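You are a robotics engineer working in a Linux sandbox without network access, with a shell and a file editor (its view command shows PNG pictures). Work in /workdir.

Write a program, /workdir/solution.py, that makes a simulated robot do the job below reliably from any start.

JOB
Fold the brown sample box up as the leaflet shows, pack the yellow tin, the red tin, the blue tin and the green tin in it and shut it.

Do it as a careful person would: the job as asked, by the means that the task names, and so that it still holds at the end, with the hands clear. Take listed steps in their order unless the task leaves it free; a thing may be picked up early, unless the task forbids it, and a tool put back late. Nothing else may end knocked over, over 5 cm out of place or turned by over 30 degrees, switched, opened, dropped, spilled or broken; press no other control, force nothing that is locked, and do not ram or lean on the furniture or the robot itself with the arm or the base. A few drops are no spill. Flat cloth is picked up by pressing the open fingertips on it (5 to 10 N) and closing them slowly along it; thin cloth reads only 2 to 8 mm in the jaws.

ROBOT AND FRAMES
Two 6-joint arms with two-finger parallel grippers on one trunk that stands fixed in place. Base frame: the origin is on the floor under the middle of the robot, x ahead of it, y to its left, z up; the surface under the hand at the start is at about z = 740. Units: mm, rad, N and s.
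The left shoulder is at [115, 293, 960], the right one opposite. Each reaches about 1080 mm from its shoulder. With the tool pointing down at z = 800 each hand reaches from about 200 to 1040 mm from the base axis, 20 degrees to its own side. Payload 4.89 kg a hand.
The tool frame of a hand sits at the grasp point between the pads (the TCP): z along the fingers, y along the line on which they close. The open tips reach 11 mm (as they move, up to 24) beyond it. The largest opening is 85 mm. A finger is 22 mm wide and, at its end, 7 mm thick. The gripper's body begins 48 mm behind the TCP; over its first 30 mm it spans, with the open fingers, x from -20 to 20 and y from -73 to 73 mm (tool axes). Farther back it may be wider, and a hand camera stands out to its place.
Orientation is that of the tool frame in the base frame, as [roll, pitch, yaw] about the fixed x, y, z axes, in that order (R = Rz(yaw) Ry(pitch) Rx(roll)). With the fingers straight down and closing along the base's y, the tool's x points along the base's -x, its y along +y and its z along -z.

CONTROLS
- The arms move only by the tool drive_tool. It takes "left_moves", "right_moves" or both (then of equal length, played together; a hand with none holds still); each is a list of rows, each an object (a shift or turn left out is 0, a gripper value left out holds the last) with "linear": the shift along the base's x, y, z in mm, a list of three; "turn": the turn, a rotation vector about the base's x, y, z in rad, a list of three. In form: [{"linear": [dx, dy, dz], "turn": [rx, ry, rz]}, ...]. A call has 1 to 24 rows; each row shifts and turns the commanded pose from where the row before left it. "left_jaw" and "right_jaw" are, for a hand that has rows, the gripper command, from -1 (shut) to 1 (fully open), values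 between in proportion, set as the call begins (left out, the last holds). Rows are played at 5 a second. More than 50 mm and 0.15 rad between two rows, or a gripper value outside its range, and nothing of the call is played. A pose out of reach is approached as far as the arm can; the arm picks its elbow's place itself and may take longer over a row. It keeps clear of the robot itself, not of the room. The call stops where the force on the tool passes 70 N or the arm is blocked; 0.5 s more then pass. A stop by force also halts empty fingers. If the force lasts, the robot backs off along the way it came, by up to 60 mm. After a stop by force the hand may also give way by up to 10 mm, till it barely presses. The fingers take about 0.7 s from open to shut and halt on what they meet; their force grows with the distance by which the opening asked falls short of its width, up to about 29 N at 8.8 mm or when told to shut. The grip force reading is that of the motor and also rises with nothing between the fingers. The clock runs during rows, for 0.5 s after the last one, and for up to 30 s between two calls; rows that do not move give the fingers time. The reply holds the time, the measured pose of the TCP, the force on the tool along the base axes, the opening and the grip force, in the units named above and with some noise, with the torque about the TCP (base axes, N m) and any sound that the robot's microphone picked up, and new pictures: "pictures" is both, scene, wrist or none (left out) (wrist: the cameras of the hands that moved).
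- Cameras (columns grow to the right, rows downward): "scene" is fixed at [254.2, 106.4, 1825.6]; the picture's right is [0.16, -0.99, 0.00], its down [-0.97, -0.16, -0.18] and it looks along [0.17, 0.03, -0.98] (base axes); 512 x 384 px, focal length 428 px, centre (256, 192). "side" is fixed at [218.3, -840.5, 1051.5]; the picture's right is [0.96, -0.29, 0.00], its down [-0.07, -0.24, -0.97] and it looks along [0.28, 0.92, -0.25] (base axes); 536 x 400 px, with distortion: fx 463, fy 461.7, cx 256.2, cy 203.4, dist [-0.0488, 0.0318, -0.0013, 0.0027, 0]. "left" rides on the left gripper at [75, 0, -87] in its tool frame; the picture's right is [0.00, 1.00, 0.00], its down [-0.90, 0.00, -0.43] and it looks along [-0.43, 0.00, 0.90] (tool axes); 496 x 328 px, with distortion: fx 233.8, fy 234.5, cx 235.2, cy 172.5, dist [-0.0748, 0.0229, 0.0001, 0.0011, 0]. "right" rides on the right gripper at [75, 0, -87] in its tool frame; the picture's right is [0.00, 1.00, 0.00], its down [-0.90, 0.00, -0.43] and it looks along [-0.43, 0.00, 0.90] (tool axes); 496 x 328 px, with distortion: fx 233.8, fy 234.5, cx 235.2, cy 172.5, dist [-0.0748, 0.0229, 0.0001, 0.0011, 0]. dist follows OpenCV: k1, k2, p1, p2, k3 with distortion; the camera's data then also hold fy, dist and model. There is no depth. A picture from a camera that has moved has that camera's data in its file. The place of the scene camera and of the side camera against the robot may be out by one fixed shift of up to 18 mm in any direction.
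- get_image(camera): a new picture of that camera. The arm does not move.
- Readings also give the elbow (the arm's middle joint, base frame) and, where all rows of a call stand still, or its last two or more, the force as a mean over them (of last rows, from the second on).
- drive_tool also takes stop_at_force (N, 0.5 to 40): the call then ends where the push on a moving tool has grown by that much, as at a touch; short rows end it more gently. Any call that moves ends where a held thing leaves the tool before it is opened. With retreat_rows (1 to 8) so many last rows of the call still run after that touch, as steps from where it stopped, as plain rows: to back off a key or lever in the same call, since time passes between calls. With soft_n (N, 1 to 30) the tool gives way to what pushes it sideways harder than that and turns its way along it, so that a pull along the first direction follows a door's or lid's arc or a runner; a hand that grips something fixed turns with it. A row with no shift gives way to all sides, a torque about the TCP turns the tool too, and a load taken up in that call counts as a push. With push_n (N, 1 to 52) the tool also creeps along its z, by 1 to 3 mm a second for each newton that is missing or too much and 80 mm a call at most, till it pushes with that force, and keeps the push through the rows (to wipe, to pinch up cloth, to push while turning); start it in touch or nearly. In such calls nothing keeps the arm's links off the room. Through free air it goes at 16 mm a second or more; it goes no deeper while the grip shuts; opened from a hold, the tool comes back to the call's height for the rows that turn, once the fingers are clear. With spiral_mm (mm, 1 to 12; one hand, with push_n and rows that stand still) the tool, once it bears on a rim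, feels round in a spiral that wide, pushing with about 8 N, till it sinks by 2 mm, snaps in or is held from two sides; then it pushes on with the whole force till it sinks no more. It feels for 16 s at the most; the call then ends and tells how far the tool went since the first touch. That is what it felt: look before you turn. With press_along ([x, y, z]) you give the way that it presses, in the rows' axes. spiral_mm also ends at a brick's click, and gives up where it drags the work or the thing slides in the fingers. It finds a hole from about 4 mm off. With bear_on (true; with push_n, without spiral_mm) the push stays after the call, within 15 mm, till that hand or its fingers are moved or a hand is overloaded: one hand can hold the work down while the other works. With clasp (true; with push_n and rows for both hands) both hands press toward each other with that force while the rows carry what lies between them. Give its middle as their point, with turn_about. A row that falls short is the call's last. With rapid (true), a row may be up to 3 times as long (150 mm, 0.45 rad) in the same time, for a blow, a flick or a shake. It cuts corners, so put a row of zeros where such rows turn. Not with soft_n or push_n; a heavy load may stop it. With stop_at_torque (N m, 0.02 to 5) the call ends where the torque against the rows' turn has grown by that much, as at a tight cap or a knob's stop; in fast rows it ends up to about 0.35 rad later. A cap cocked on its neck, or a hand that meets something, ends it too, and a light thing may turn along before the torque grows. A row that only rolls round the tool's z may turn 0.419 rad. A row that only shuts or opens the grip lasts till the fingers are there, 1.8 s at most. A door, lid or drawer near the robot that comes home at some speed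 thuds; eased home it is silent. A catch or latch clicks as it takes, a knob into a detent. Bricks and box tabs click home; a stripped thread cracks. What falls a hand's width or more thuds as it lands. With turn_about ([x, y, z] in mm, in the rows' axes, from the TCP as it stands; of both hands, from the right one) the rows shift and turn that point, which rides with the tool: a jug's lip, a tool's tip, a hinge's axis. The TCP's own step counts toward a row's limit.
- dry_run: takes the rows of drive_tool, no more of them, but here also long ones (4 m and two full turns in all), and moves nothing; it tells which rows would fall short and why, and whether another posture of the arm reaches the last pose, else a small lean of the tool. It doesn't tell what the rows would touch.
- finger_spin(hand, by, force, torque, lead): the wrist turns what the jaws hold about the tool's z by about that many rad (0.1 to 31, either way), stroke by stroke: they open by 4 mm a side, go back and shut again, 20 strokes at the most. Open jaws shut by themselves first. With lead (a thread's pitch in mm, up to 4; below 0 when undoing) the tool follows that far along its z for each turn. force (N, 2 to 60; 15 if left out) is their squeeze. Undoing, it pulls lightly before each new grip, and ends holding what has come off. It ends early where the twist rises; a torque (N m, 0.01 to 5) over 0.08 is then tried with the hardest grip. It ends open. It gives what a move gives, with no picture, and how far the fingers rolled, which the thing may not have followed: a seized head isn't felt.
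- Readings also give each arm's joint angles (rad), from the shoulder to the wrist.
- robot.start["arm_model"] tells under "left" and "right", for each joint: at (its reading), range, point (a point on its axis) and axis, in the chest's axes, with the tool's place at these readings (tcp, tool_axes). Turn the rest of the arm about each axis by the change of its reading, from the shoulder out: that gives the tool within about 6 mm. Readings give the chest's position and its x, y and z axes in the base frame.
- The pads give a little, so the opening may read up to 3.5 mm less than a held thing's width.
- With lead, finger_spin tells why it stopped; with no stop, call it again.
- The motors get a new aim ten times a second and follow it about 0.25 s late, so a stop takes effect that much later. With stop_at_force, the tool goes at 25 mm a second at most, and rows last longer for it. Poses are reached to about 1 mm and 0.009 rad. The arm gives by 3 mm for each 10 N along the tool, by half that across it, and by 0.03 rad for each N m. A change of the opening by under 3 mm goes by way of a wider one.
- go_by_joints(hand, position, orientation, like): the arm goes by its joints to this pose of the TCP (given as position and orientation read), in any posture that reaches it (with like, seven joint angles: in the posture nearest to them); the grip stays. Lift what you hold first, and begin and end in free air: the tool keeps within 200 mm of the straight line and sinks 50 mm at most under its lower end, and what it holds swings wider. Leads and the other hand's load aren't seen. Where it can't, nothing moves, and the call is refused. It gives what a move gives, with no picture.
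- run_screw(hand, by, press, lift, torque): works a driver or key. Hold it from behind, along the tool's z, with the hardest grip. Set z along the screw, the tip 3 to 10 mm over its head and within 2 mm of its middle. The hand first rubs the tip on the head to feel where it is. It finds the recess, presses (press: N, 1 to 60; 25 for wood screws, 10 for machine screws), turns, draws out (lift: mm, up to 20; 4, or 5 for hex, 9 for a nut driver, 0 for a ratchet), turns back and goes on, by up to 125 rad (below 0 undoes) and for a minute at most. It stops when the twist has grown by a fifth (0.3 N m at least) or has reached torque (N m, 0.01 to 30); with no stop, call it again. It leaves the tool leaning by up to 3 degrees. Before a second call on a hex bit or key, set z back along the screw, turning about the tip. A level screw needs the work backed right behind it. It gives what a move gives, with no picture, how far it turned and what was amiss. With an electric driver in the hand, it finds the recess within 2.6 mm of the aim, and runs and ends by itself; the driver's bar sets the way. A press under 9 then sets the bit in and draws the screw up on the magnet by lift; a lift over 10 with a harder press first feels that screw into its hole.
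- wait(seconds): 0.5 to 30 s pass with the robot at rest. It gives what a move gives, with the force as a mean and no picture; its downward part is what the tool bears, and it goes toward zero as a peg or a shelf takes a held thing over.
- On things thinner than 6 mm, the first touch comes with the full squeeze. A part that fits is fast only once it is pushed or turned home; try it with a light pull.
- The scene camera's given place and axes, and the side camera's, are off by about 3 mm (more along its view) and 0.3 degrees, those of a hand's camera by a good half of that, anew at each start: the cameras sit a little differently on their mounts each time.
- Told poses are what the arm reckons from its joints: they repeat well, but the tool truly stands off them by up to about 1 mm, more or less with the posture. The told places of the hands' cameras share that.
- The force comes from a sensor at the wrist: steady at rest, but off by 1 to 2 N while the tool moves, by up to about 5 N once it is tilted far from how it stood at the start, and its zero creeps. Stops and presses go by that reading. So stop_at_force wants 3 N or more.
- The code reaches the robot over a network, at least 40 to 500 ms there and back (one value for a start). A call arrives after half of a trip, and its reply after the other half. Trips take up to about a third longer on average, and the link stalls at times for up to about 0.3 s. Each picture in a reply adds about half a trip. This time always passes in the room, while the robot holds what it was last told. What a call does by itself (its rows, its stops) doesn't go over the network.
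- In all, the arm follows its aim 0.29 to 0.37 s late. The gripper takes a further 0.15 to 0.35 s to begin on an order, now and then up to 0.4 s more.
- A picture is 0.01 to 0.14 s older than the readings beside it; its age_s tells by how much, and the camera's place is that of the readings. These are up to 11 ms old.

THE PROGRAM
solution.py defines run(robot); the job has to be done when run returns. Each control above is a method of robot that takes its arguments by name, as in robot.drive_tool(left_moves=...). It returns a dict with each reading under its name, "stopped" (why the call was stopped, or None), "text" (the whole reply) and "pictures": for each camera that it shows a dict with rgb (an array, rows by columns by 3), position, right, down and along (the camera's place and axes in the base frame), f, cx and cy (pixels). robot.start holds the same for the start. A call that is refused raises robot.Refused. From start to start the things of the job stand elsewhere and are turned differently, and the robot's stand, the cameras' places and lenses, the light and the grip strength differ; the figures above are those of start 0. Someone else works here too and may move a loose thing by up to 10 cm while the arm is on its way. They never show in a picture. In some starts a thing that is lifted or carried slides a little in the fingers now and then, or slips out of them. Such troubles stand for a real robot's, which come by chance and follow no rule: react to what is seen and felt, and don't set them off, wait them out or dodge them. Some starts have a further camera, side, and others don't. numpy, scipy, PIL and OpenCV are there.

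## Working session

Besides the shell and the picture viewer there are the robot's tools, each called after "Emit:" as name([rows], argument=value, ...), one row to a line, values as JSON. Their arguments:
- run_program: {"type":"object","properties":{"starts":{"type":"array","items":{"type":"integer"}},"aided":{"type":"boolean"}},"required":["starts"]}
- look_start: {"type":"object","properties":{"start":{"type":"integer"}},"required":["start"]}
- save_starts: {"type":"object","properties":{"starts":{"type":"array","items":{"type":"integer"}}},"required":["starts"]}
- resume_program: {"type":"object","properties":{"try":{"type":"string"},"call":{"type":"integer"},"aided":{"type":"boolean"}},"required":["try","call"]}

Start 0 reads:
time: 0.0
left_position: [572.7, 497.1, 1046.8]
left_orientation: [3.14, 0.003, 3.14]
left_ft_force: [0.0, 0.0, 0.0]
left_moment: [0.0, 0.0, 0.0]
left_width: 85.1
left_grasp_force: 0.1
left_joint angles: [-0.412, 0.047, 0.0, 1.772, 1.822, 1.571, -0.412]
left_elbow: [81.1, 421.0, 1385.1]
right_position: [560.4, -18.5, 1048.6]
right_orientation: [-3.142, 0.002, -3.142]
right_ft_force: [0.0, 0.0, 0.0]
right_moment: [0.0, 0.0, 0.0]
right_width: 85.1
right_grasp_force: 0.2
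right_joint angles: [0.466, 0.339, 0.0, 1.412, 1.752, 1.571, 0.466]
right_elbow: [182.8, -349.8, 1361.0]
chest position: [-0.2, -0.0, 959.7]
chest axes: [[1.0, 0.0, 0.0], [0.0, 1.0, 0.0], [0.0, 0.0, 1.0]]
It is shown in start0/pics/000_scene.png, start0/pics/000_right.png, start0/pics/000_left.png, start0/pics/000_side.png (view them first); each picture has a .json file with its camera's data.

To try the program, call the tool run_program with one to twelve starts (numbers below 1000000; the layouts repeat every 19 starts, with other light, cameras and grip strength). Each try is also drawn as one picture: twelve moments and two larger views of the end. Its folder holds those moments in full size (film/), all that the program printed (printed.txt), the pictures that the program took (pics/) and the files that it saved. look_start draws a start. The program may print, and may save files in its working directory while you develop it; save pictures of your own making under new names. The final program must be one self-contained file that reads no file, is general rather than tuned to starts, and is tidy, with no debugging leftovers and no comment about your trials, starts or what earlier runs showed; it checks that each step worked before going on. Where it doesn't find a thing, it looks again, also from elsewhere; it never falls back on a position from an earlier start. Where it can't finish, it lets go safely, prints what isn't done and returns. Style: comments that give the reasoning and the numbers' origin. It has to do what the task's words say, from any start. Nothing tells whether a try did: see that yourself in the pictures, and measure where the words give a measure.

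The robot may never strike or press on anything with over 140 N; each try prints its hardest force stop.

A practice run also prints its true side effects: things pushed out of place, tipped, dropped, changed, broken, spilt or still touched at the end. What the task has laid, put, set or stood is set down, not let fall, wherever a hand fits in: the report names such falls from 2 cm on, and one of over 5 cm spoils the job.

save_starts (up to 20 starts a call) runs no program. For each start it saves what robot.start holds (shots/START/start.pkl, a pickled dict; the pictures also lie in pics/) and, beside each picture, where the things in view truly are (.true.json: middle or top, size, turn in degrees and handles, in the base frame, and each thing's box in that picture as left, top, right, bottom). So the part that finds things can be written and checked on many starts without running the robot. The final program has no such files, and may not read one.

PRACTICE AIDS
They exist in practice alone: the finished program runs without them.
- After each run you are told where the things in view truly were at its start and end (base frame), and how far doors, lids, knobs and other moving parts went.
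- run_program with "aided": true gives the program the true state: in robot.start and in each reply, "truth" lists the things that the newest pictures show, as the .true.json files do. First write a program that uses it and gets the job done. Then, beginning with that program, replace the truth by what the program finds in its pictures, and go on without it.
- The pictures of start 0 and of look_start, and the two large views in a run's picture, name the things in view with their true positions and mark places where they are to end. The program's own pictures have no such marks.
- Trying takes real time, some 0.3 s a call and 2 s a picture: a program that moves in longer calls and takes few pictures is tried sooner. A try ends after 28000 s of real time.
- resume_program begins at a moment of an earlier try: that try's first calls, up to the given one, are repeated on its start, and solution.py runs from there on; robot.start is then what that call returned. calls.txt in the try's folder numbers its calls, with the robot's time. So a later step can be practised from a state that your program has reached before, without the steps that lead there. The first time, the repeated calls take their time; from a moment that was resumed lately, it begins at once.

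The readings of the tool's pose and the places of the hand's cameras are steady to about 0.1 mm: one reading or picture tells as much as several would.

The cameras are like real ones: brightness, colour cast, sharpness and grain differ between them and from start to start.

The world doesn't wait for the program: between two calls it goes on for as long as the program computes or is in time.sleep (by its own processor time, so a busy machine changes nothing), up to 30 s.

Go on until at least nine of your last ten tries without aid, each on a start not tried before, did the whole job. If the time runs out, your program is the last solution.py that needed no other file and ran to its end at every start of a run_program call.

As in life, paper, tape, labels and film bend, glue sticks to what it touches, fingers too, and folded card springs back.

```bash
cd /workdir; ls -laR . | head -50; cat start0/pics/*.json; nproc; free -g; python3 -V
```

```text
.:
total 16
drwxr-xr-x  4 agent agent 4096 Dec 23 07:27 .
drwxr-xr-x 22 root  root  4096 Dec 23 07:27 ..
drwxr-xr-x  2 agent agent 4096 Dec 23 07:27 pics
drwxr-xr-x  3 agent agent 4096 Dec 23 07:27 start0

./pics:
total 8
drwxr-xr-x 2 agent agent 4096 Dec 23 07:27 .
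drwxr-xr-x 4 agent agent 4096 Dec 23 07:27 ..

./start0:
total 12
drwxr-xr-x 3 agent agent 4096 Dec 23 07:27 .
drwxr-xr-x 4 agent agent 4096 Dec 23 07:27 ..
drwxr-xr-x 2 agent agent 4096 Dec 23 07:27 pics

./start0/pics:
total 1112
drwxr-xr-x 2 agent agent   4096 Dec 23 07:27 .
drwxr-xr-x 3 agent agent   4096 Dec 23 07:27 ..
-rw-r--r-- 1 agent agent    270 Jan  1  1970 000_left.json
-rw-r--r-- 1 agent agent 197821 Jan  1  1970 000_left.png
-rw-r--r-- 1 agent agent    268 Jan  1  1970 000_right.json
-rw-r--r-- 1 agent agent 261908 Jan  1  1970 000_right.png
-rw-r--r-- 1 agent agent    196 Jan  1  1970 000_scene.json
-rw-r--r-- 1 agent agent 346435 Jan  1  1970 000_scene.png
-rw-r--r-- 1 agent agent    275 Jan  1  1970 000_side.json
-rw-r--r-- 1 agent agent 301103 Jan  1  1970 000_side.png
{"position": [496.2, 496.5, 1133.7], "right": [0.0015, 1.0, 0.0018], "down": [0.9009, -0.0021, 0.4341], "along": [0.4341, 0.001, -0.9009], "f": 233.8, "cx": 235.2, "cy": 172.5, "fy": 234.5, "dist": [-0.0748, 0.0229, 0.0001, 0.0011, 0], "model": "radial", "age_s": 0.135}{"position": [484.7, -19.0, 1136.4], "right": [-0.0006, 1.0, 0.0008], "down": [0.9019, 0.0003, 0.432], "along": [0.432, 0.001, -0.9019], "f": 233.8, "cx": 235.2, "cy": 172.5, "fy": 234.5, "dist": [-0.0748, 0.0229, 0.0001, 0.0011, 0], "model": "radial", "age_s": 0.109}{"position": [254.2, 106.4, 1825.6], "right": [0.1589, -0.9873, 0.0], "down": [-0.9717, -0.1564, -0.1768], "along": [0.1746, 0.0281, -0.9842], "f": 428.2, "cx": 256.0, "cy": 192.0, "age_s": 0.114}{"position": [218.3, -840.5, 1051.5], "right": [0.956, -0.2934, 0.0], "down": [-0.0743, -0.2423, -0.9674], "along": [0.2838, 0.9248, -0.2534], "f": 463.0, "cx": 256.2, "cy": 203.4, "fy": 461.7, "dist": [-0.0488, 0.0318, -0.0013, 0.0027, 0], "model": "radial", "age_s":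 0.105}2
               total        used        free      shared  buff/cache   available
Mem:               3           0           3           0           0           3
Swap:              0           0           0
Python 3.13.15
```

View /workdir/start0/pics/000_scene.png

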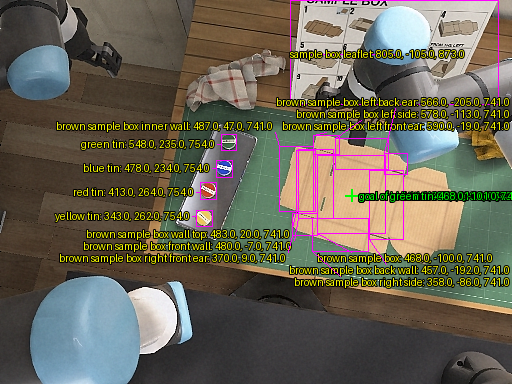

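View /workdir/start0/pics/000_right.png

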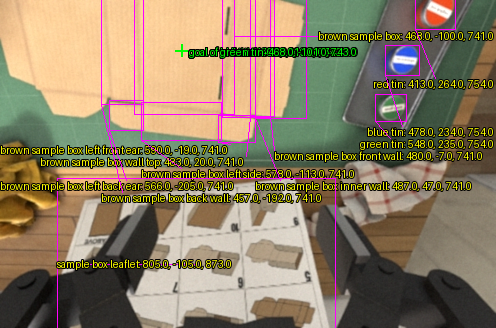

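View /workdir/start0/pics/000_left.png

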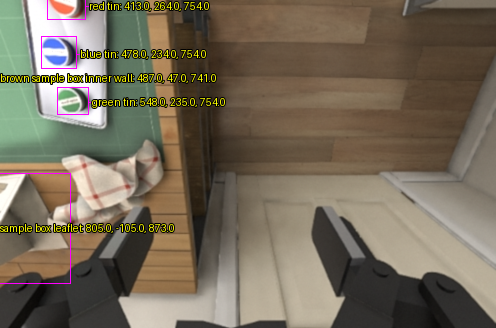

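View /workdir/start0/pics/000_side.png

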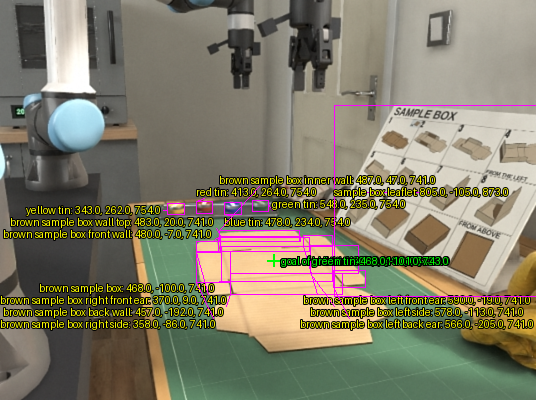

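Emit:
save_starts(starts=[0,1,2,3,4,5,6,7,8,9,10,11,12,13,14,15,16,17,18])

```text
shots/0: start.pkl, pics/000_scene.true.json, pics/000_right.true.json, pics/000_left.true.json, pics/000_side.true.json
shots/1: start.pkl, pics/000_scene.true.json, pics/000_right.true.json, pics/000_left.true.json, pics/000_side.true.json
shots/2: start.pkl, pics/000_scene.true.json, pics/000_right.true.json, pics/000_left.true.json, pics/000_side.true.json
shots/3: start.pkl, pics/000_scene.true.json, pics/000_right.true.json, pics/000_left.true.json, pics/000_side.true.json
shots/4: start.pkl, pics/000_scene.true.json, pics/000_right.true.json, pics/000_left.true.json, pics/000_side.true.json
shots/5: start.pkl, pics/000_scene.true.json, pics/000_right.true.json, pics/000_left.true.json, pics/000_side.true.json
shots/6: start.pkl, pics/000_scene.true.json, pics/000_right.true.json, pics/000_left.true.json, pics/000_side.true.json
shots/7: start.pkl, pics/000_scene.true.json, pics/000_right.true.json, pics/000_left.true.json, pics/000_side.true.json
shots/8: start.pkl, pics/000_scene.true.json, pics/000_right.true.json, pics/000_left.true.json, pics/000_side.true.json
shots/9: start.pkl, pics/000_scene.true.json, pics/000_right.true.json, pics/000_left.true.json, pics/000_side.true.json
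shots/10: start.pkl, pics/000_scene.true.json, pics/000_right.true.json, pics/000_left.true.json, pics/000_side.true.json
shots/11: start.pkl, pics/000_scene.true.json, pics/000_right.true.json, pics/000_left.true.json, pics/000_side.true.json
shots/12: start.pkl, pics/000_scene.true.json, pics/000_right.true.json, pics/000_left.true.json, pics/000_side.true.json
shots/13: start.pkl, pics/000_scene.true.json, pics/000_right.true.json, pics/000_left.true.json, pics/000_side.true.json
shots/14: start.pkl, pics/000_scene.true.json, pics/000_right.true.json, pics/000_left.true.json, pics/000_side.true.json
shots/15: start.pkl, pics/000_scene.true.json, pics/000_right.true.json, pics/000_left.true.json, pics/000_side.true.json
shots/16: start.pkl, pics/000_scene.true.json, pics/000_right.true.json, pics/000_left.true.json, pics/000_side.true.json
shots/17: start.pkl, pics/000_scene.true.json, pics/000_right.true.json, pics/000_left.true.json, pics/000_side.true.json
shots/18: start.pkl, pics/000_scene.true.json, pics/000_right.true.json, pics/000_left.true.json, pics/000_side.true.json
```

```bash
cd /workdir; ls shots/0 shots/0/pics; for f in shots/0/pics/*scene.true.json; do cat $f; done; python3 -c "
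import pickle
d=pickle.load(open('shots/0/start.pkl','rb'))
for k,v in d.items():
    if k!='pictures': print(k,v)
for k,v in d['pictures'].items(): print(k,{a:(b if a!='rgb' else b.shape) for a,b in v.items()})
"
```

```text
shots/0:
pics
start.pkl

shots/0/pics:
000_left.json
000_left.png
000_left.true.json
000_right.json
000_right.png
000_right.true.json
000_scene.json
000_scene.png
000_scene.true.json
000_side.json
000_side.png
000_side.true.json
{"time_s": 0.0, "things": [{"name": "brown sample box", "centre": [468.0, -100.0, 741.0], "size": [173.0, 138.0, 3.0], "yaw": 173.0, "tilt": 0, "foot_top_z": [740.0, 743.0], "box": [317, 155, 385, 233]}, {"name": "yellow tin", "centre": [343.0, 262.0, 754.0], "size": [40.0, 40.0, 20.0], "yaw": -122.0, "tilt": 0, "foot_top_z": [744.0, 764.0], "box": [196, 210, 212, 226]}, {"name": "brown sample box inside", "top": [468.0, -101.0, 743.0], "size": [146.0, 101.0], "yaw": 173.0}, {"name": "red tin", "centre": [413.0, 264.0, 754.0], "size": [40.0, 40.0, 20.0], "yaw": -108.0, "tilt": 0, "foot_top_z": [744.0, 764.0], "box": [200, 182, 216, 199]}, {"name": "blue tin", "centre": [478.0, 234.0, 754.0], "size": [40.0, 40.0, 20.0], "yaw": -94.0, "tilt": 0, "foot_top_z": [744.0, 764.0], "box": [216, 160, 232, 177]}, {"name": "green tin", "centre": [548.0, 235.0, 754.0], "size": [40.0, 40.0, 20.0], "yaw": -80.0, "tilt": 0, "foot_top_z": [744.0, 764.0], "box": [221, 134, 236, 150]}, {"name": "brown sample box left front ear", "centre": [590.0, -19.0, 741.0], "handles": [[583.0, 5.0, 741.0]], "moves": "turns", "axis": [0.99, -0.13, 0.0], "pivot": [587.0, -48.0, 741.0], "now": -0.0, "shut_open": [90.0, 0.0], "box": [313, 135, 339, 154]}, {"name": "brown sample box front wall", "centre": [480.0, -7.0, 741.0], "moves": "turns", "axis": [0.99,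 -0.13, 0.0], "pivot": [477.0, -31.0, 741.0], "now": -0.0, "shut_open": [90.0, 0.0], "box": [298, 149, 333, 218]}, {"name": "brown sample box wall top", "centre": [483.0, 20.0, 741.0], "moves": "turns", "axis": [0.99, -0.13, 0.0], "pivot": [483.0, 17.0, 741.0], "now": -0.0, "shut_open": [90.0, 0.0], "box": [296, 150, 315, 211]}, {"name": "brown sample box left side", "centre": [578.0, -113.0, 741.0], "moves": "turns", "axis": [-0.13, -0.99, 0.0], "pivot": [554.0, -110.0, 741.0], "now": 0.0, "shut_open": [90.0, 0.0], "box": [335, 138, 388, 169]}, {"name": "brown sample box inner wall", "centre": [487.0, 47.0, 741.0], "handles": [[489.0, 62.0, 741.0]], "moves": "turns", "axis": [0.99, -0.13, 0.0], "pivot": [484.0, 23.0, 741.0], "now": 0.0, "shut_open": [90.0, 0.0], "box": [279, 146, 313, 211]}, {"name": "sample box leaflet", "centre": [805.0, -105.0, 873.0], "size": [420.0, 193.0, 265.0], "yaw": -83.0, "tilt": 0, "foot_top_z": [740.0, 1005.0], "box": [290, 0, 498, 104]}, {"name": "brown sample box left back ear", "centre": [566.0, -205.0, 741.0], "handles": [[554.0, -224.0, 741.0]], "moves": "turns", "axis": [-0.99, 0.13, 0.0], "pivot": [570.0, -179.0, 741.0], "now": 0.0, "shut_open": [90.0, 0.0], "box": [384, 153, 407, 174]}, {"name": "brown sample box right front ear", "centre": [370.0, 9.0, 741.0], "handles": [[378.0, 31.0, 741.0]], "moves": "turns", "axis": [0.99, -0.13, 0.0], "pivot": [366.0, -20.0, 741.0], "now": -0.0, "shut_open": [90.0, 0.0], "box": [292, 213, 317, 235]}, {"name": "brown sample box back wall", "centre": [457.0, -192.0, 741.0], "moves": "turns", "axis": [-0.99, 0.13, 0.0], "pivot": [460.0, -168.0, 741.0], "now": -0.0, "shut_open": [90.0, 0.0], "box": [369, 170, 403, 239]}, {"name": "brown sample box right side", "centre": [358.0, -86.0, 741.0], "moves":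 "turns", "axis": [0.13, 0.99, 0.0], "pivot": [382.0, -89.0, 741.0], "now": 0.0, "shut_open": [90.0, 0.0], "box": [312, 218, 368, 251]}]}stopped None
text time: 0.0
left_position: [572.7, 497.1, 1046.8]
left_orientation: [3.14, 0.003, 3.14]
left_ft_force: [0.0, 0.0, 0.0]
left_moment: [0.0, 0.0, 0.0]
left_width: 85.1
left_grasp_force: 0.1
left_joint angles: [-0.412, 0.047, 0.0, 1.772, 1.822, 1.571, -0.412]
left_elbow: [81.1, 421.0, 1385.1]
right_position: [560.4, -18.5, 1048.6]
right_orientation: [-3.142, 0.002, -3.142]
right_ft_force: [0.0, 0.0, 0.0]
right_moment: [0.0, 0.0, 0.0]
right_width: 85.1
right_grasp_force: 0.2
right_joint angles: [0.466, 0.339, 0.0, 1.412, 1.752, 1.571, 0.466]
right_elbow: [182.8, -349.8, 1361.0]
chest position: [-0.2, -0.0, 959.7]
chest axes: [[1.0, 0.0, 0.0], [0.0, 1.0, 0.0], [0.0, 0.0, 1.0]]
time 0.0
left_position [572.7, 497.1, 1046.8]
left_orientation [3.14, 0.003, 3.14]
left_ft_force [0.0, 0.0, 0.0]
left_moment [0.0, 0.0, 0.0]
left_width 85.1
left_grasp_force 0.1
left_joint angles [-0.412, 0.047, 0.0, 1.772, 1.822, 1.571, -0.412]
left_elbow [81.1, 421.0, 1385.1]
right_position [560.4, -18.5, 1048.6]
right_orientation [-3.142, 0.002, -3.142]
right_ft_force [0.0, 0.0, 0.0]
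right_moment [0.0, 0.0, 0.0]
right_width 85.1
right_grasp_force 0.2
right_joint angles [0.466, 0.339, 0.0, 1.412, 1.752, 1.571, 0.466]
right_elbow [182.8, -349.8, 1361.0]
chest position [-0.2, -0.0, 959.7]
chest axes [[1.0, 0.0, 0.0], [0.0, 1.0, 0.0], [0.0, 0.0, 1.0]]
arm_model {'left': {'at': [-0.41103, 0.04643, 0.0, 1.77203, 1.82195, 1.57027, -0.41242], 'range': [[-2.96706, 2.96706], [-1.65806, 1.95477], [0.0, 0.0], [0.03491, 2.86234], [-1.15192, 4.76475], [-2.96706, 2.96706], [-3.05433, 3.05433]], 'point': [[60.0, 420.0, 0.0], [115.1, 293.5, 0.0], [115.1, 293.5, 0.0], [80.9, 421.5, 424.5], [429.3, 573.3, 328.4], [480.0, 456.9, 328.4], [572.1, 497.0, 228.8]], 'axis': [[0.0, 0.0, -1.0], [-0.3996, 0.9167, 0.0], [0.0, 0.0, 0.0], [-0.3996, 0.9167, 0.0], [0.3996, -0.9167, 0.0], [0.9167, 0.3996, 0.0035], [-0.0034, -0.001, 1.0]], 'slides': [False, False, False, False, False, False, False], 'tcp': [572.5, 497.1, 86.7], 'tool_axes': [[-1.0, 0.0014, -0.0034], [0.0014, 1.0, 0.001], [0.0034, 0.001, -1.0]]}, 'right': {'at': [0.46583, 0.33912, 0.0, 1.4118, 1.75161, 1.57115, 0.4653], 'range': [[-2.96706, 2.96706], [-1.65806, 1.95477], [0.0, 0.0], [0.03491, 2.86234], [-1.15192, 4.76475], [-2.96706, 2.96706], [-3.05433, 3.05433]], 'point': [[60.0, -420.0, 0.0], [-2.0, -296.7, 0.0], [-2.0, -296.7, 0.0], [183.2, -350.2, 400.8], [527.8, -177.0, 330.6], [470.7, -63.6, 330.6], [560.2, -18.7, 230.7]], 'axis': [[0.0, 0.0, 1.0], [-0.4491, 0.8935, 0.0], [0.0, 0.0, 0.0], [-0.4491, 0.8935, 0.0], [0.4491, -0.8935, 0.0], [-0.8935, -0.4491, -0.0008], [0.0009, 0.0, -1.0]], 'slides': [False, False, False, False, False, False, False], 'tcp': [560.3, -18.7, 88.6], 'tool_axes': [[-1.0, -0.0005, -0.0009], [-0.0005, 1.0, 0.0], [0.0009, 0.0, -1.0]]}}
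scene {'position': array([ 254.2,  106.4, 1825.6]), 'right': array([ 0.1589, -0.9873,  0.    ]), 'down': array([-0.9717, -0.1564, -0.1768]), 'along': array([ 0.1746,  0.0281, -0.9842]), 'f': 428.2, 'cx': 256.0, 'cy': 192.0, 'age_s': 0.114, 'rgb': (384, 512, 3)}
right {'position': array([ 484.7,  -19. , 1136.4]), 'right': array([-6.e-04,  1.e+00,  8.e-04]), 'down': array([9.019e-01, 3.000e-04, 4.320e-01]), 'along': array([ 0.432 ,  0.001 , -0.9019]), 'f': 233.8, 'cx': 235.2, 'cy': 172.5, 'fy': 234.5, 'dist': array([-0.0748,  0.0229,  0.0001,  0.0011,  0.    ]), 'model': 'radial', 'age_s': 0.109, 'rgb': (328, 496, 3)}
left {'position': array([ 496.2,  496.5, 1133.7]), 'right': array([0.0015, 1.    , 0.0018]), 'down': array([ 0.9009, -0.0021,  0.4341]), 'along': array([ 0.4341,  0.001 , -0.9009]), 'f': 233.8, 'cx': 235.2, 'cy': 172.5, 'fy': 234.5, 'dist': array([-0.0748,  0.0229,  0.0001,  0.0011,  0.    ]), 'model': 'radial', 'age_s': 0.135, 'rgb': (328, 496, 3)}
side {'position': array([ 218.3, -840.5, 1051.5]), 'right': array([ 0.956 , -0.2934,  0.    ]), 'down': array([-0.0743, -0.2423, -0.9674]), 'along': array([ 0.2838,  0.9248, -0.2534]), 'f': 463.0, 'cx': 256.2, 'cy': 203.4, 'fy': 461.7, 'dist': array([-0.0488,  0.0318, -0.0013,  0.0027,  0.    ]), 'model': 'radial', 'age_s': 0.105, 'rgb': (400, 536, 3)}
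```

```bash
cd /workdir; mkdir -p v; cat > mont.py <<'E'
import sys,pickle,numpy as np,cv2
from PIL import Image
def mont(ims,cols,scale=1):
    h=max(i.shape[0] for i in ims); w=max(i.shape[1] for i in ims)
    rows=(len(ims)+cols-1)//cols
    M=np.zeros((rows*h,cols*w,3),np.uint8)
    for k,i in enumerate(ims):
        M[k//cols*h:k//cols*h+i.shape[0],k%cols*w:k%cols*w+i.shape[1]]=i
    if scale!=1: M=cv2.resize(M,None,fx=scale,fy=scale,interpolation=cv2.INTER_CUBIC if scale>1 else cv2.INTER_AREA)
    return M
def load(s): return pickle.load(open(f'shots/{s}/start.pkl','rb'))
E
python3 -c "
from mont import *
ims=[]
for s in range(19):
    d=load(s); i=d['pictures']['scene']['rgb'].copy(); cv2.putText(i,str(s),(5,25),0,1,(255,0,0),2); ims.append(i)
    print(s,{k:v['rgb'].shape[:2] for k,v in d['pictures'].items()},d['left_position'],d['right_position'],d['chest position'])
Image.fromarray(mont(ims[:9],3)).save('v/a.png')
Image.fromarray(mont(ims[9:],4)).save('v/b.png')
Image.fromarray(mont([load(0)['pictures']['side']['rgb']],1,3)).save('v/c.png')
"
cat > lst.py <<'E'
import json,glob
for s in range(19):
    T={}
    for f in glob.glob(f'shots/{s}/pics/*.true.json'):
        for t in json.load(open(f))['things']: T[t['name']]=t
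    b=T['brown sample box']; l=T.get('sample box leaflet',{})
    print(s,b['centre'],b['size'],b['yaw'],T.get('brown sample box inside',{}).get('size'),'leaf',l.get('centre'),l.get('yaw'),[ (T[k]['centre'],T[k]['size']) for k in T if 'tin' in k][:4])
    if s==0: print(list(T))
E
python3 lst.py
```

```text
0 {'scene': (384, 512), 'right': (328, 496), 'left': (328, 496), 'side': (400, 536)} [572.7, 497.1, 1046.8] [560.4, -18.5, 1048.6] [-0.2, -0.0, 959.7]
1 {'scene': (384, 512), 'right': (328, 496), 'left': (328, 496), 'side': (400, 536)} [704.9, 221.8, 980.6] [559.6, -256.4, 1043.5] [-0.1, -0.1, 960.2]
2 {'scene': (384, 512), 'right': (328, 496), 'left': (328, 496), 'side': (400, 536)} [533.6, 379.1, 1055.6] [597.6, -81.8, 1031.8] [-0.1, -0.2, 960.0]
3 {'scene': (384, 512), 'right': (328, 496), 'left': (328, 496), 'side': (400, 536)} [634.7, 370.9, 983.1] [568.5, -223.4, 988.9] [-0.0, -0.1, 960.0]
4 {'scene': (384, 512), 'right': (328, 496), 'left': (328, 496), 'side': (400, 536)} [572.8, 198.1, 1074.0] [679.4, -273.8, 995.9] [0.2, -0.1, 960.1]
5 {'scene': (384, 512), 'right': (328, 496), 'left': (328, 496), 'side': (400, 536)} [589.8, 355.0, 1042.7] [551.9, -101.4, 1072.1] [-0.1, 0.2, 960.0]
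6 {'scene': (384, 512), 'right': (328, 496), 'left': (328, 496), 'side': (400, 536)} [582.3, 363.4, 1028.9] [586.4, -110.9, 1033.7] [0.0, -0.0, 959.9]
7 {'scene': (384, 512), 'right': (328, 496), 'left': (328, 496), 'side': (400, 536)} [614.6, 278.0, 995.8] [529.1, -184.6, 991.5] [-0.0, -0.1, 960.1]
8 {'scene': (384, 512), 'right': (328, 496), 'left': (328, 496), 'side': (400, 536)} [564.6, 350.5, 1050.4] [546.6, -121.8, 1073.9] [0.0, 0.1, 960.1]
9 {'scene': (384, 512), 'right': (328, 496), 'left': (328, 496), 'side': (400, 536)} [522.9, 373.9, 1000.1] [608.1, -94.2, 1034.2] [0.0, 0.0, 960.1]
10 {'scene': (384, 512), 'right': (328, 496), 'left': (328, 496), 'side': (400, 536)} [626.3, 478.7, 1018.5] [558.2, -52.7, 1059.8] [-0.0, -0.0, 959.7]
11 {'scene': (384, 512), 'right': (328, 496), 'left': (328, 496), 'side': (400, 536)} [721.4, 265.9, 979.1] [676.3, -282.6, 1075.5] [-0.2, -0.0, 960.0]
12 {'scene': (384, 512), 'right': (328, 496), 'left': (328, 496), 'side': (400, 536)} [682.4, 361.2, 1015.0] [537.0, -161.4, 1059.2] [-0.0, -0.1, 959.9]
13 {'scene': (384, 512), 'right': (328, 496), 'left': (328, 496), 'side': (400, 536)} [632.5, 236.0, 1004.8] [613.0, -315.0, 998.0] [0.1, -0.1, 960.1]
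14 {'scene': (384, 512), 'right': (328, 496), 'left': (328, 496), 'side': (400, 536)} [591.2, 448.5, 1050.6] [551.0, -100.7, 1007.3] [-0.1, 0.1, 960.1]
15 {'scene': (384, 512), 'right': (328, 496), 'left': (328, 496), 'side': (400, 536)} [488.2, 362.6, 1005.6] [585.7, -103.4, 992.8] [-0.0, 0.1, 960.1]
16 {'scene': (384, 512), 'right': (328, 496), 'left': (328, 496), 'side': (400, 536)} [571.7, 194.2, 1046.6] [686.4, -321.7, 1040.7] [0.3, -0.1, 960.0]
17 {'scene': (384, 512), 'right': (328, 496), 'left': (328, 496), 'side': (400, 536)} [520.3, 209.6, 1063.8] [702.3, -311.7, 1027.5] [-0.1, -0.0, 960.0]
18 {'scene': (384, 512), 'right': (328, 496), 'left': (328, 496), 'side': (400, 536)} [686.7, 267.9, 1001.9] [534.4, -169.1, 983.3] [0.1, -0.1, 960.1]
0 [468.0, -100.0, 741.0] [173.0, 138.0, 3.0] 173.0 [146.0, 101.0] leaf [805.0, -105.0, 873.0] -83.0 [([343.0, 262.0, 754.0], [40.0, 40.0, 20.0]), ([413.0, 264.0, 754.0], [40.0, 40.0, 20.0]), ([478.0, 234.0, 754.0], [40.0, 40.0, 20.0]), ([548.0, 235.0, 754.0], [40.0, 40.0, 20.0])]
['brown sample box', 'yellow tin', 'brown sample box inside', 'red tin', 'blue tin', 'green tin', 'brown sample box left front ear', 'brown sample box front wall', 'brown sample box wall top', 'brown sample box left side', 'brown sample box inner wall', 'sample box leaflet', 'brown sample box left back ear', 'brown sample box right front ear', 'brown sample box back wall', 'brown sample box right side']
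1 [547.0, -184.0, 741.0] [173.0, 138.0, 3.0] 149.0 [146.0, 101.0] leaf None None [([632.0, 115.0, 754.0], [40.0, 40.0, 20.0]), ([567.0, 85.0, 754.0], [40.0, 40.0, 20.0]), ([496.0, 87.0, 754.0], [40.0, 40.0, 20.0]), ([432.0, 58.0, 754.0], [40.0, 40.0, 20.0])]
2 [352.0, -148.0, 741.0] [173.0, 138.0, 3.0] -34.0 [146.0, 101.0] leaf [690.0, -124.0, 873.0] -89.0 [([527.0, 253.0, 754.0], [40.0, 40.0, 20.0]), ([457.0, 240.0, 754.0], [40.0, 40.0, 20.0]), ([389.0, 260.0, 754.0], [40.0, 40.0, 20.0]), ([319.0, 248.0, 754.0], [40.0, 40.0, 20.0])]
3 [570.0, -190.0, 741.0] [173.0, 138.0, 3.0] -171.0 [146.0, 101.0] leaf None None [([455.0, 72.0, 754.0], [40.0, 40.0, 20.0]), ([498.0, 128.0, 754.0], [40.0, 40.0, 20.0]), ([562.0, 159.0, 754.0], [40.0, 40.0, 20.0]), ([605.0, 215.0, 754.0], [40.0, 40.0, 20.0])]
4 [498.0, -213.0, 741.0] [173.0, 138.0, 3.0] -147.0 [146.0, 101.0] leaf [812.0, -185.0, 873.0] -82.0 [([568.0, 248.0, 754.0], [40.0, 40.0, 20.0]), ([518.0, 198.0, 754.0], [40.0, 40.0, 20.0]), ([452.0, 174.0, 754.0], [40.0, 40.0, 20.0]), ([402.0, 124.0, 754.0], [40.0, 40.0, 20.0])]
5 [555.0, -56.0, 741.0] [173.0, 138.0, 3.0] -165.0 [146.0, 101.0] leaf [824.0, -142.0, 873.0] -88.0 [([383.0, 279.0, 754.0], [40.0, 40.0, 20.0]), ([453.0, 277.0, 754.0], [40.0, 40.0, 20.0]), ([516.0, 243.0, 754.0], [40.0, 40.0, 20.0]), ([587.0, 241.0, 754.0], [40.0, 40.0, 20.0])]
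6 [482.0, -109.0, 741.0] [173.0, 138.0, 3.0] 161.0 [146.0, 101.0] leaf [849.0, -145.0, 873.0] -89.0 [([391.0, 212.0, 754.0], [40.0, 40.0, 20.0]), ([461.0, 212.0, 754.0], [40.0, 40.0, 20.0]), ([525.0, 181.0, 754.0], [40.0, 40.0, 20.0]), ([596.0, 181.0, 754.0], [40.0, 40.0, 20.0])]
7 [417.0, -208.0, 741.0] [173.0, 138.0, 3.0] 152.0 [146.0, 101.0] leaf None None [([373.0, 172.0, 754.0], [40.0, 40.0, 20.0]), ([444.0, 174.0, 754.0], [40.0, 40.0, 20.0]), ([508.0, 144.0, 754.0], [40.0, 40.0, 20.0]), ([579.0, 145.0, 754.0], [40.0, 40.0, 20.0])]
8 [425.0, -185.0, 741.0] [173.0, 138.0, 3.0] 176.0 [146.0, 101.0] leaf [793.0, -244.0, 873.0] -88.0 [([393.0, 136.0, 754.0], [40.0, 40.0, 20.0]), ([458.0, 166.0, 754.0], [40.0, 40.0, 20.0]), ([528.0, 165.0, 754.0], [40.0, 40.0, 20.0]), ([593.0, 195.0, 754.0], [40.0, 40.0, 20.0])]
9 [501.0, -57.0, 741.0] [173.0, 138.0, 3.0] -173.0 [146.0, 101.0] leaf [807.0, -71.0, 873.0] -74.0 [([304.0, 227.0, 754.0], [40.0, 40.0, 20.0]), ([371.0, 252.0, 754.0], [40.0, 40.0, 20.0]), ([441.0, 245.0, 754.0], [40.0, 40.0, 20.0]), ([508.0, 270.0, 754.0], [40.0, 40.0, 20.0])]
10 [425.0, -120.0, 741.0] [173.0, 138.0, 3.0] -148.0 [146.0, 101.0] leaf [775.0, -135.0, 873.0] -79.0 [([304.0, 288.0, 754.0], [40.0, 40.0, 20.0]), ([374.0, 297.0, 754.0], [40.0, 40.0, 20.0]), ([442.0, 275.0, 754.0], [40.0, 40.0, 20.0]), ([512.0, 284.0, 754.0], [40.0, 40.0, 20.0])]
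11 [557.0, -168.0, 741.0] [173.0, 138.0, 3.0] -176.0 [146.0, 101.0] leaf [903.0, -196.0, 873.0] -89.0 [([402.0, 32.0, 754.0], [40.0, 40.0, 20.0]), ([386.0, 101.0, 754.0], [40.0, 40.0, 20.0]), ([403.0, 170.0, 754.0], [40.0, 40.0, 20.0]), ([388.0, 239.0, 754.0], [40.0, 40.0, 20.0])]
12 [352.0, -167.0, 741.0] [173.0, 138.0, 3.0] 176.0 [146.0, 101.0] leaf [710.0, -230.0, 873.0] -90.0 [([333.0, 205.0, 754.0], [40.0, 40.0, 20.0]), ([396.0, 172.0, 754.0], [40.0, 40.0, 20.0]), ([438.0, 116.0, 754.0], [40.0, 40.0, 20.0]), ([502.0, 84.0, 754.0], [40.0, 40.0, 20.0])]
13 [496.0, -197.0, 741.0] [173.0, 138.0, 3.0] -164.0 [146.0, 101.0] leaf None None [([410.0, 172.0, 754.0], [40.0, 40.0, 20.0]), ([478.0, 152.0, 754.0], [40.0, 40.0, 20.0]), ([531.0, 105.0, 754.0], [40.0, 40.0, 20.0]), ([599.0, 85.0, 754.0], [40.0, 40.0, 20.0])]
14 [391.0, -167.0, 741.0] [173.0, 138.0, 3.0] 159.0 [146.0, 101.0] leaf [703.0, -215.0, 873.0] -92.0 [([462.0, 201.0, 754.0], [40.0, 40.0, 20.0]), ([394.0, 182.0, 754.0], [40.0, 40.0, 20.0]), ([324.0, 194.0, 754.0], [40.0, 40.0, 20.0]), ([256.0, 175.0, 754.0], [40.0, 40.0, 20.0])]
15 [391.0, -80.0, 741.0] [173.0, 138.0, 3.0] -151.0 [146.0, 101.0] leaf [761.0, -119.0, 873.0] -102.0 [([250.0, 252.0, 754.0], [40.0, 40.0, 20.0]), ([319.0, 269.0, 754.0], [40.0, 40.0, 20.0]), ([388.0, 254.0, 754.0], [40.0, 40.0, 20.0]), ([457.0, 271.0, 754.0], [40.0, 40.0, 20.0])]
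16 [518.0, -197.0, 741.0] [173.0, 138.0, 3.0] -157.0 [146.0, 101.0] leaf [862.0, -267.0, 873.0] -100.0 [([445.0, 164.0, 754.0], [40.0, 40.0, 20.0]), ([515.0, 152.0, 754.0], [40.0, 40.0, 20.0]), ([572.0, 111.0, 754.0], [40.0, 40.0, 20.0]), ([642.0, 99.0, 754.0], [40.0, 40.0, 20.0])]
17 [489.0, -264.0, 741.0] [173.0, 138.0, 3.0] 164.0 [146.0, 101.0] leaf [915.0, -174.0, 873.0] -99.0 [([610.0, 207.0, 754.0], [40.0, 40.0, 20.0]), ([540.0, 195.0, 754.0], [40.0, 40.0, 20.0]), ([472.0, 216.0, 754.0], [40.0, 40.0, 20.0]), ([402.0, 204.0, 754.0], [40.0, 40.0, 20.0])]
18 [437.0, -200.0, 741.0] [173.0, 138.0, 3.0] 177.0 [146.0, 101.0] leaf [808.0, -231.0, 873.0] -90.0 [([410.0, 114.0, 754.0], [40.0, 40.0, 20.0]), ([480.0, 124.0, 754.0], [40.0, 40.0, 20.0]), ([548.0, 101.0, 754.0], [40.0, 40.0, 20.0]), ([618.0, 111.0, 754.0], [40.0, 40.0, 20.0])]
```

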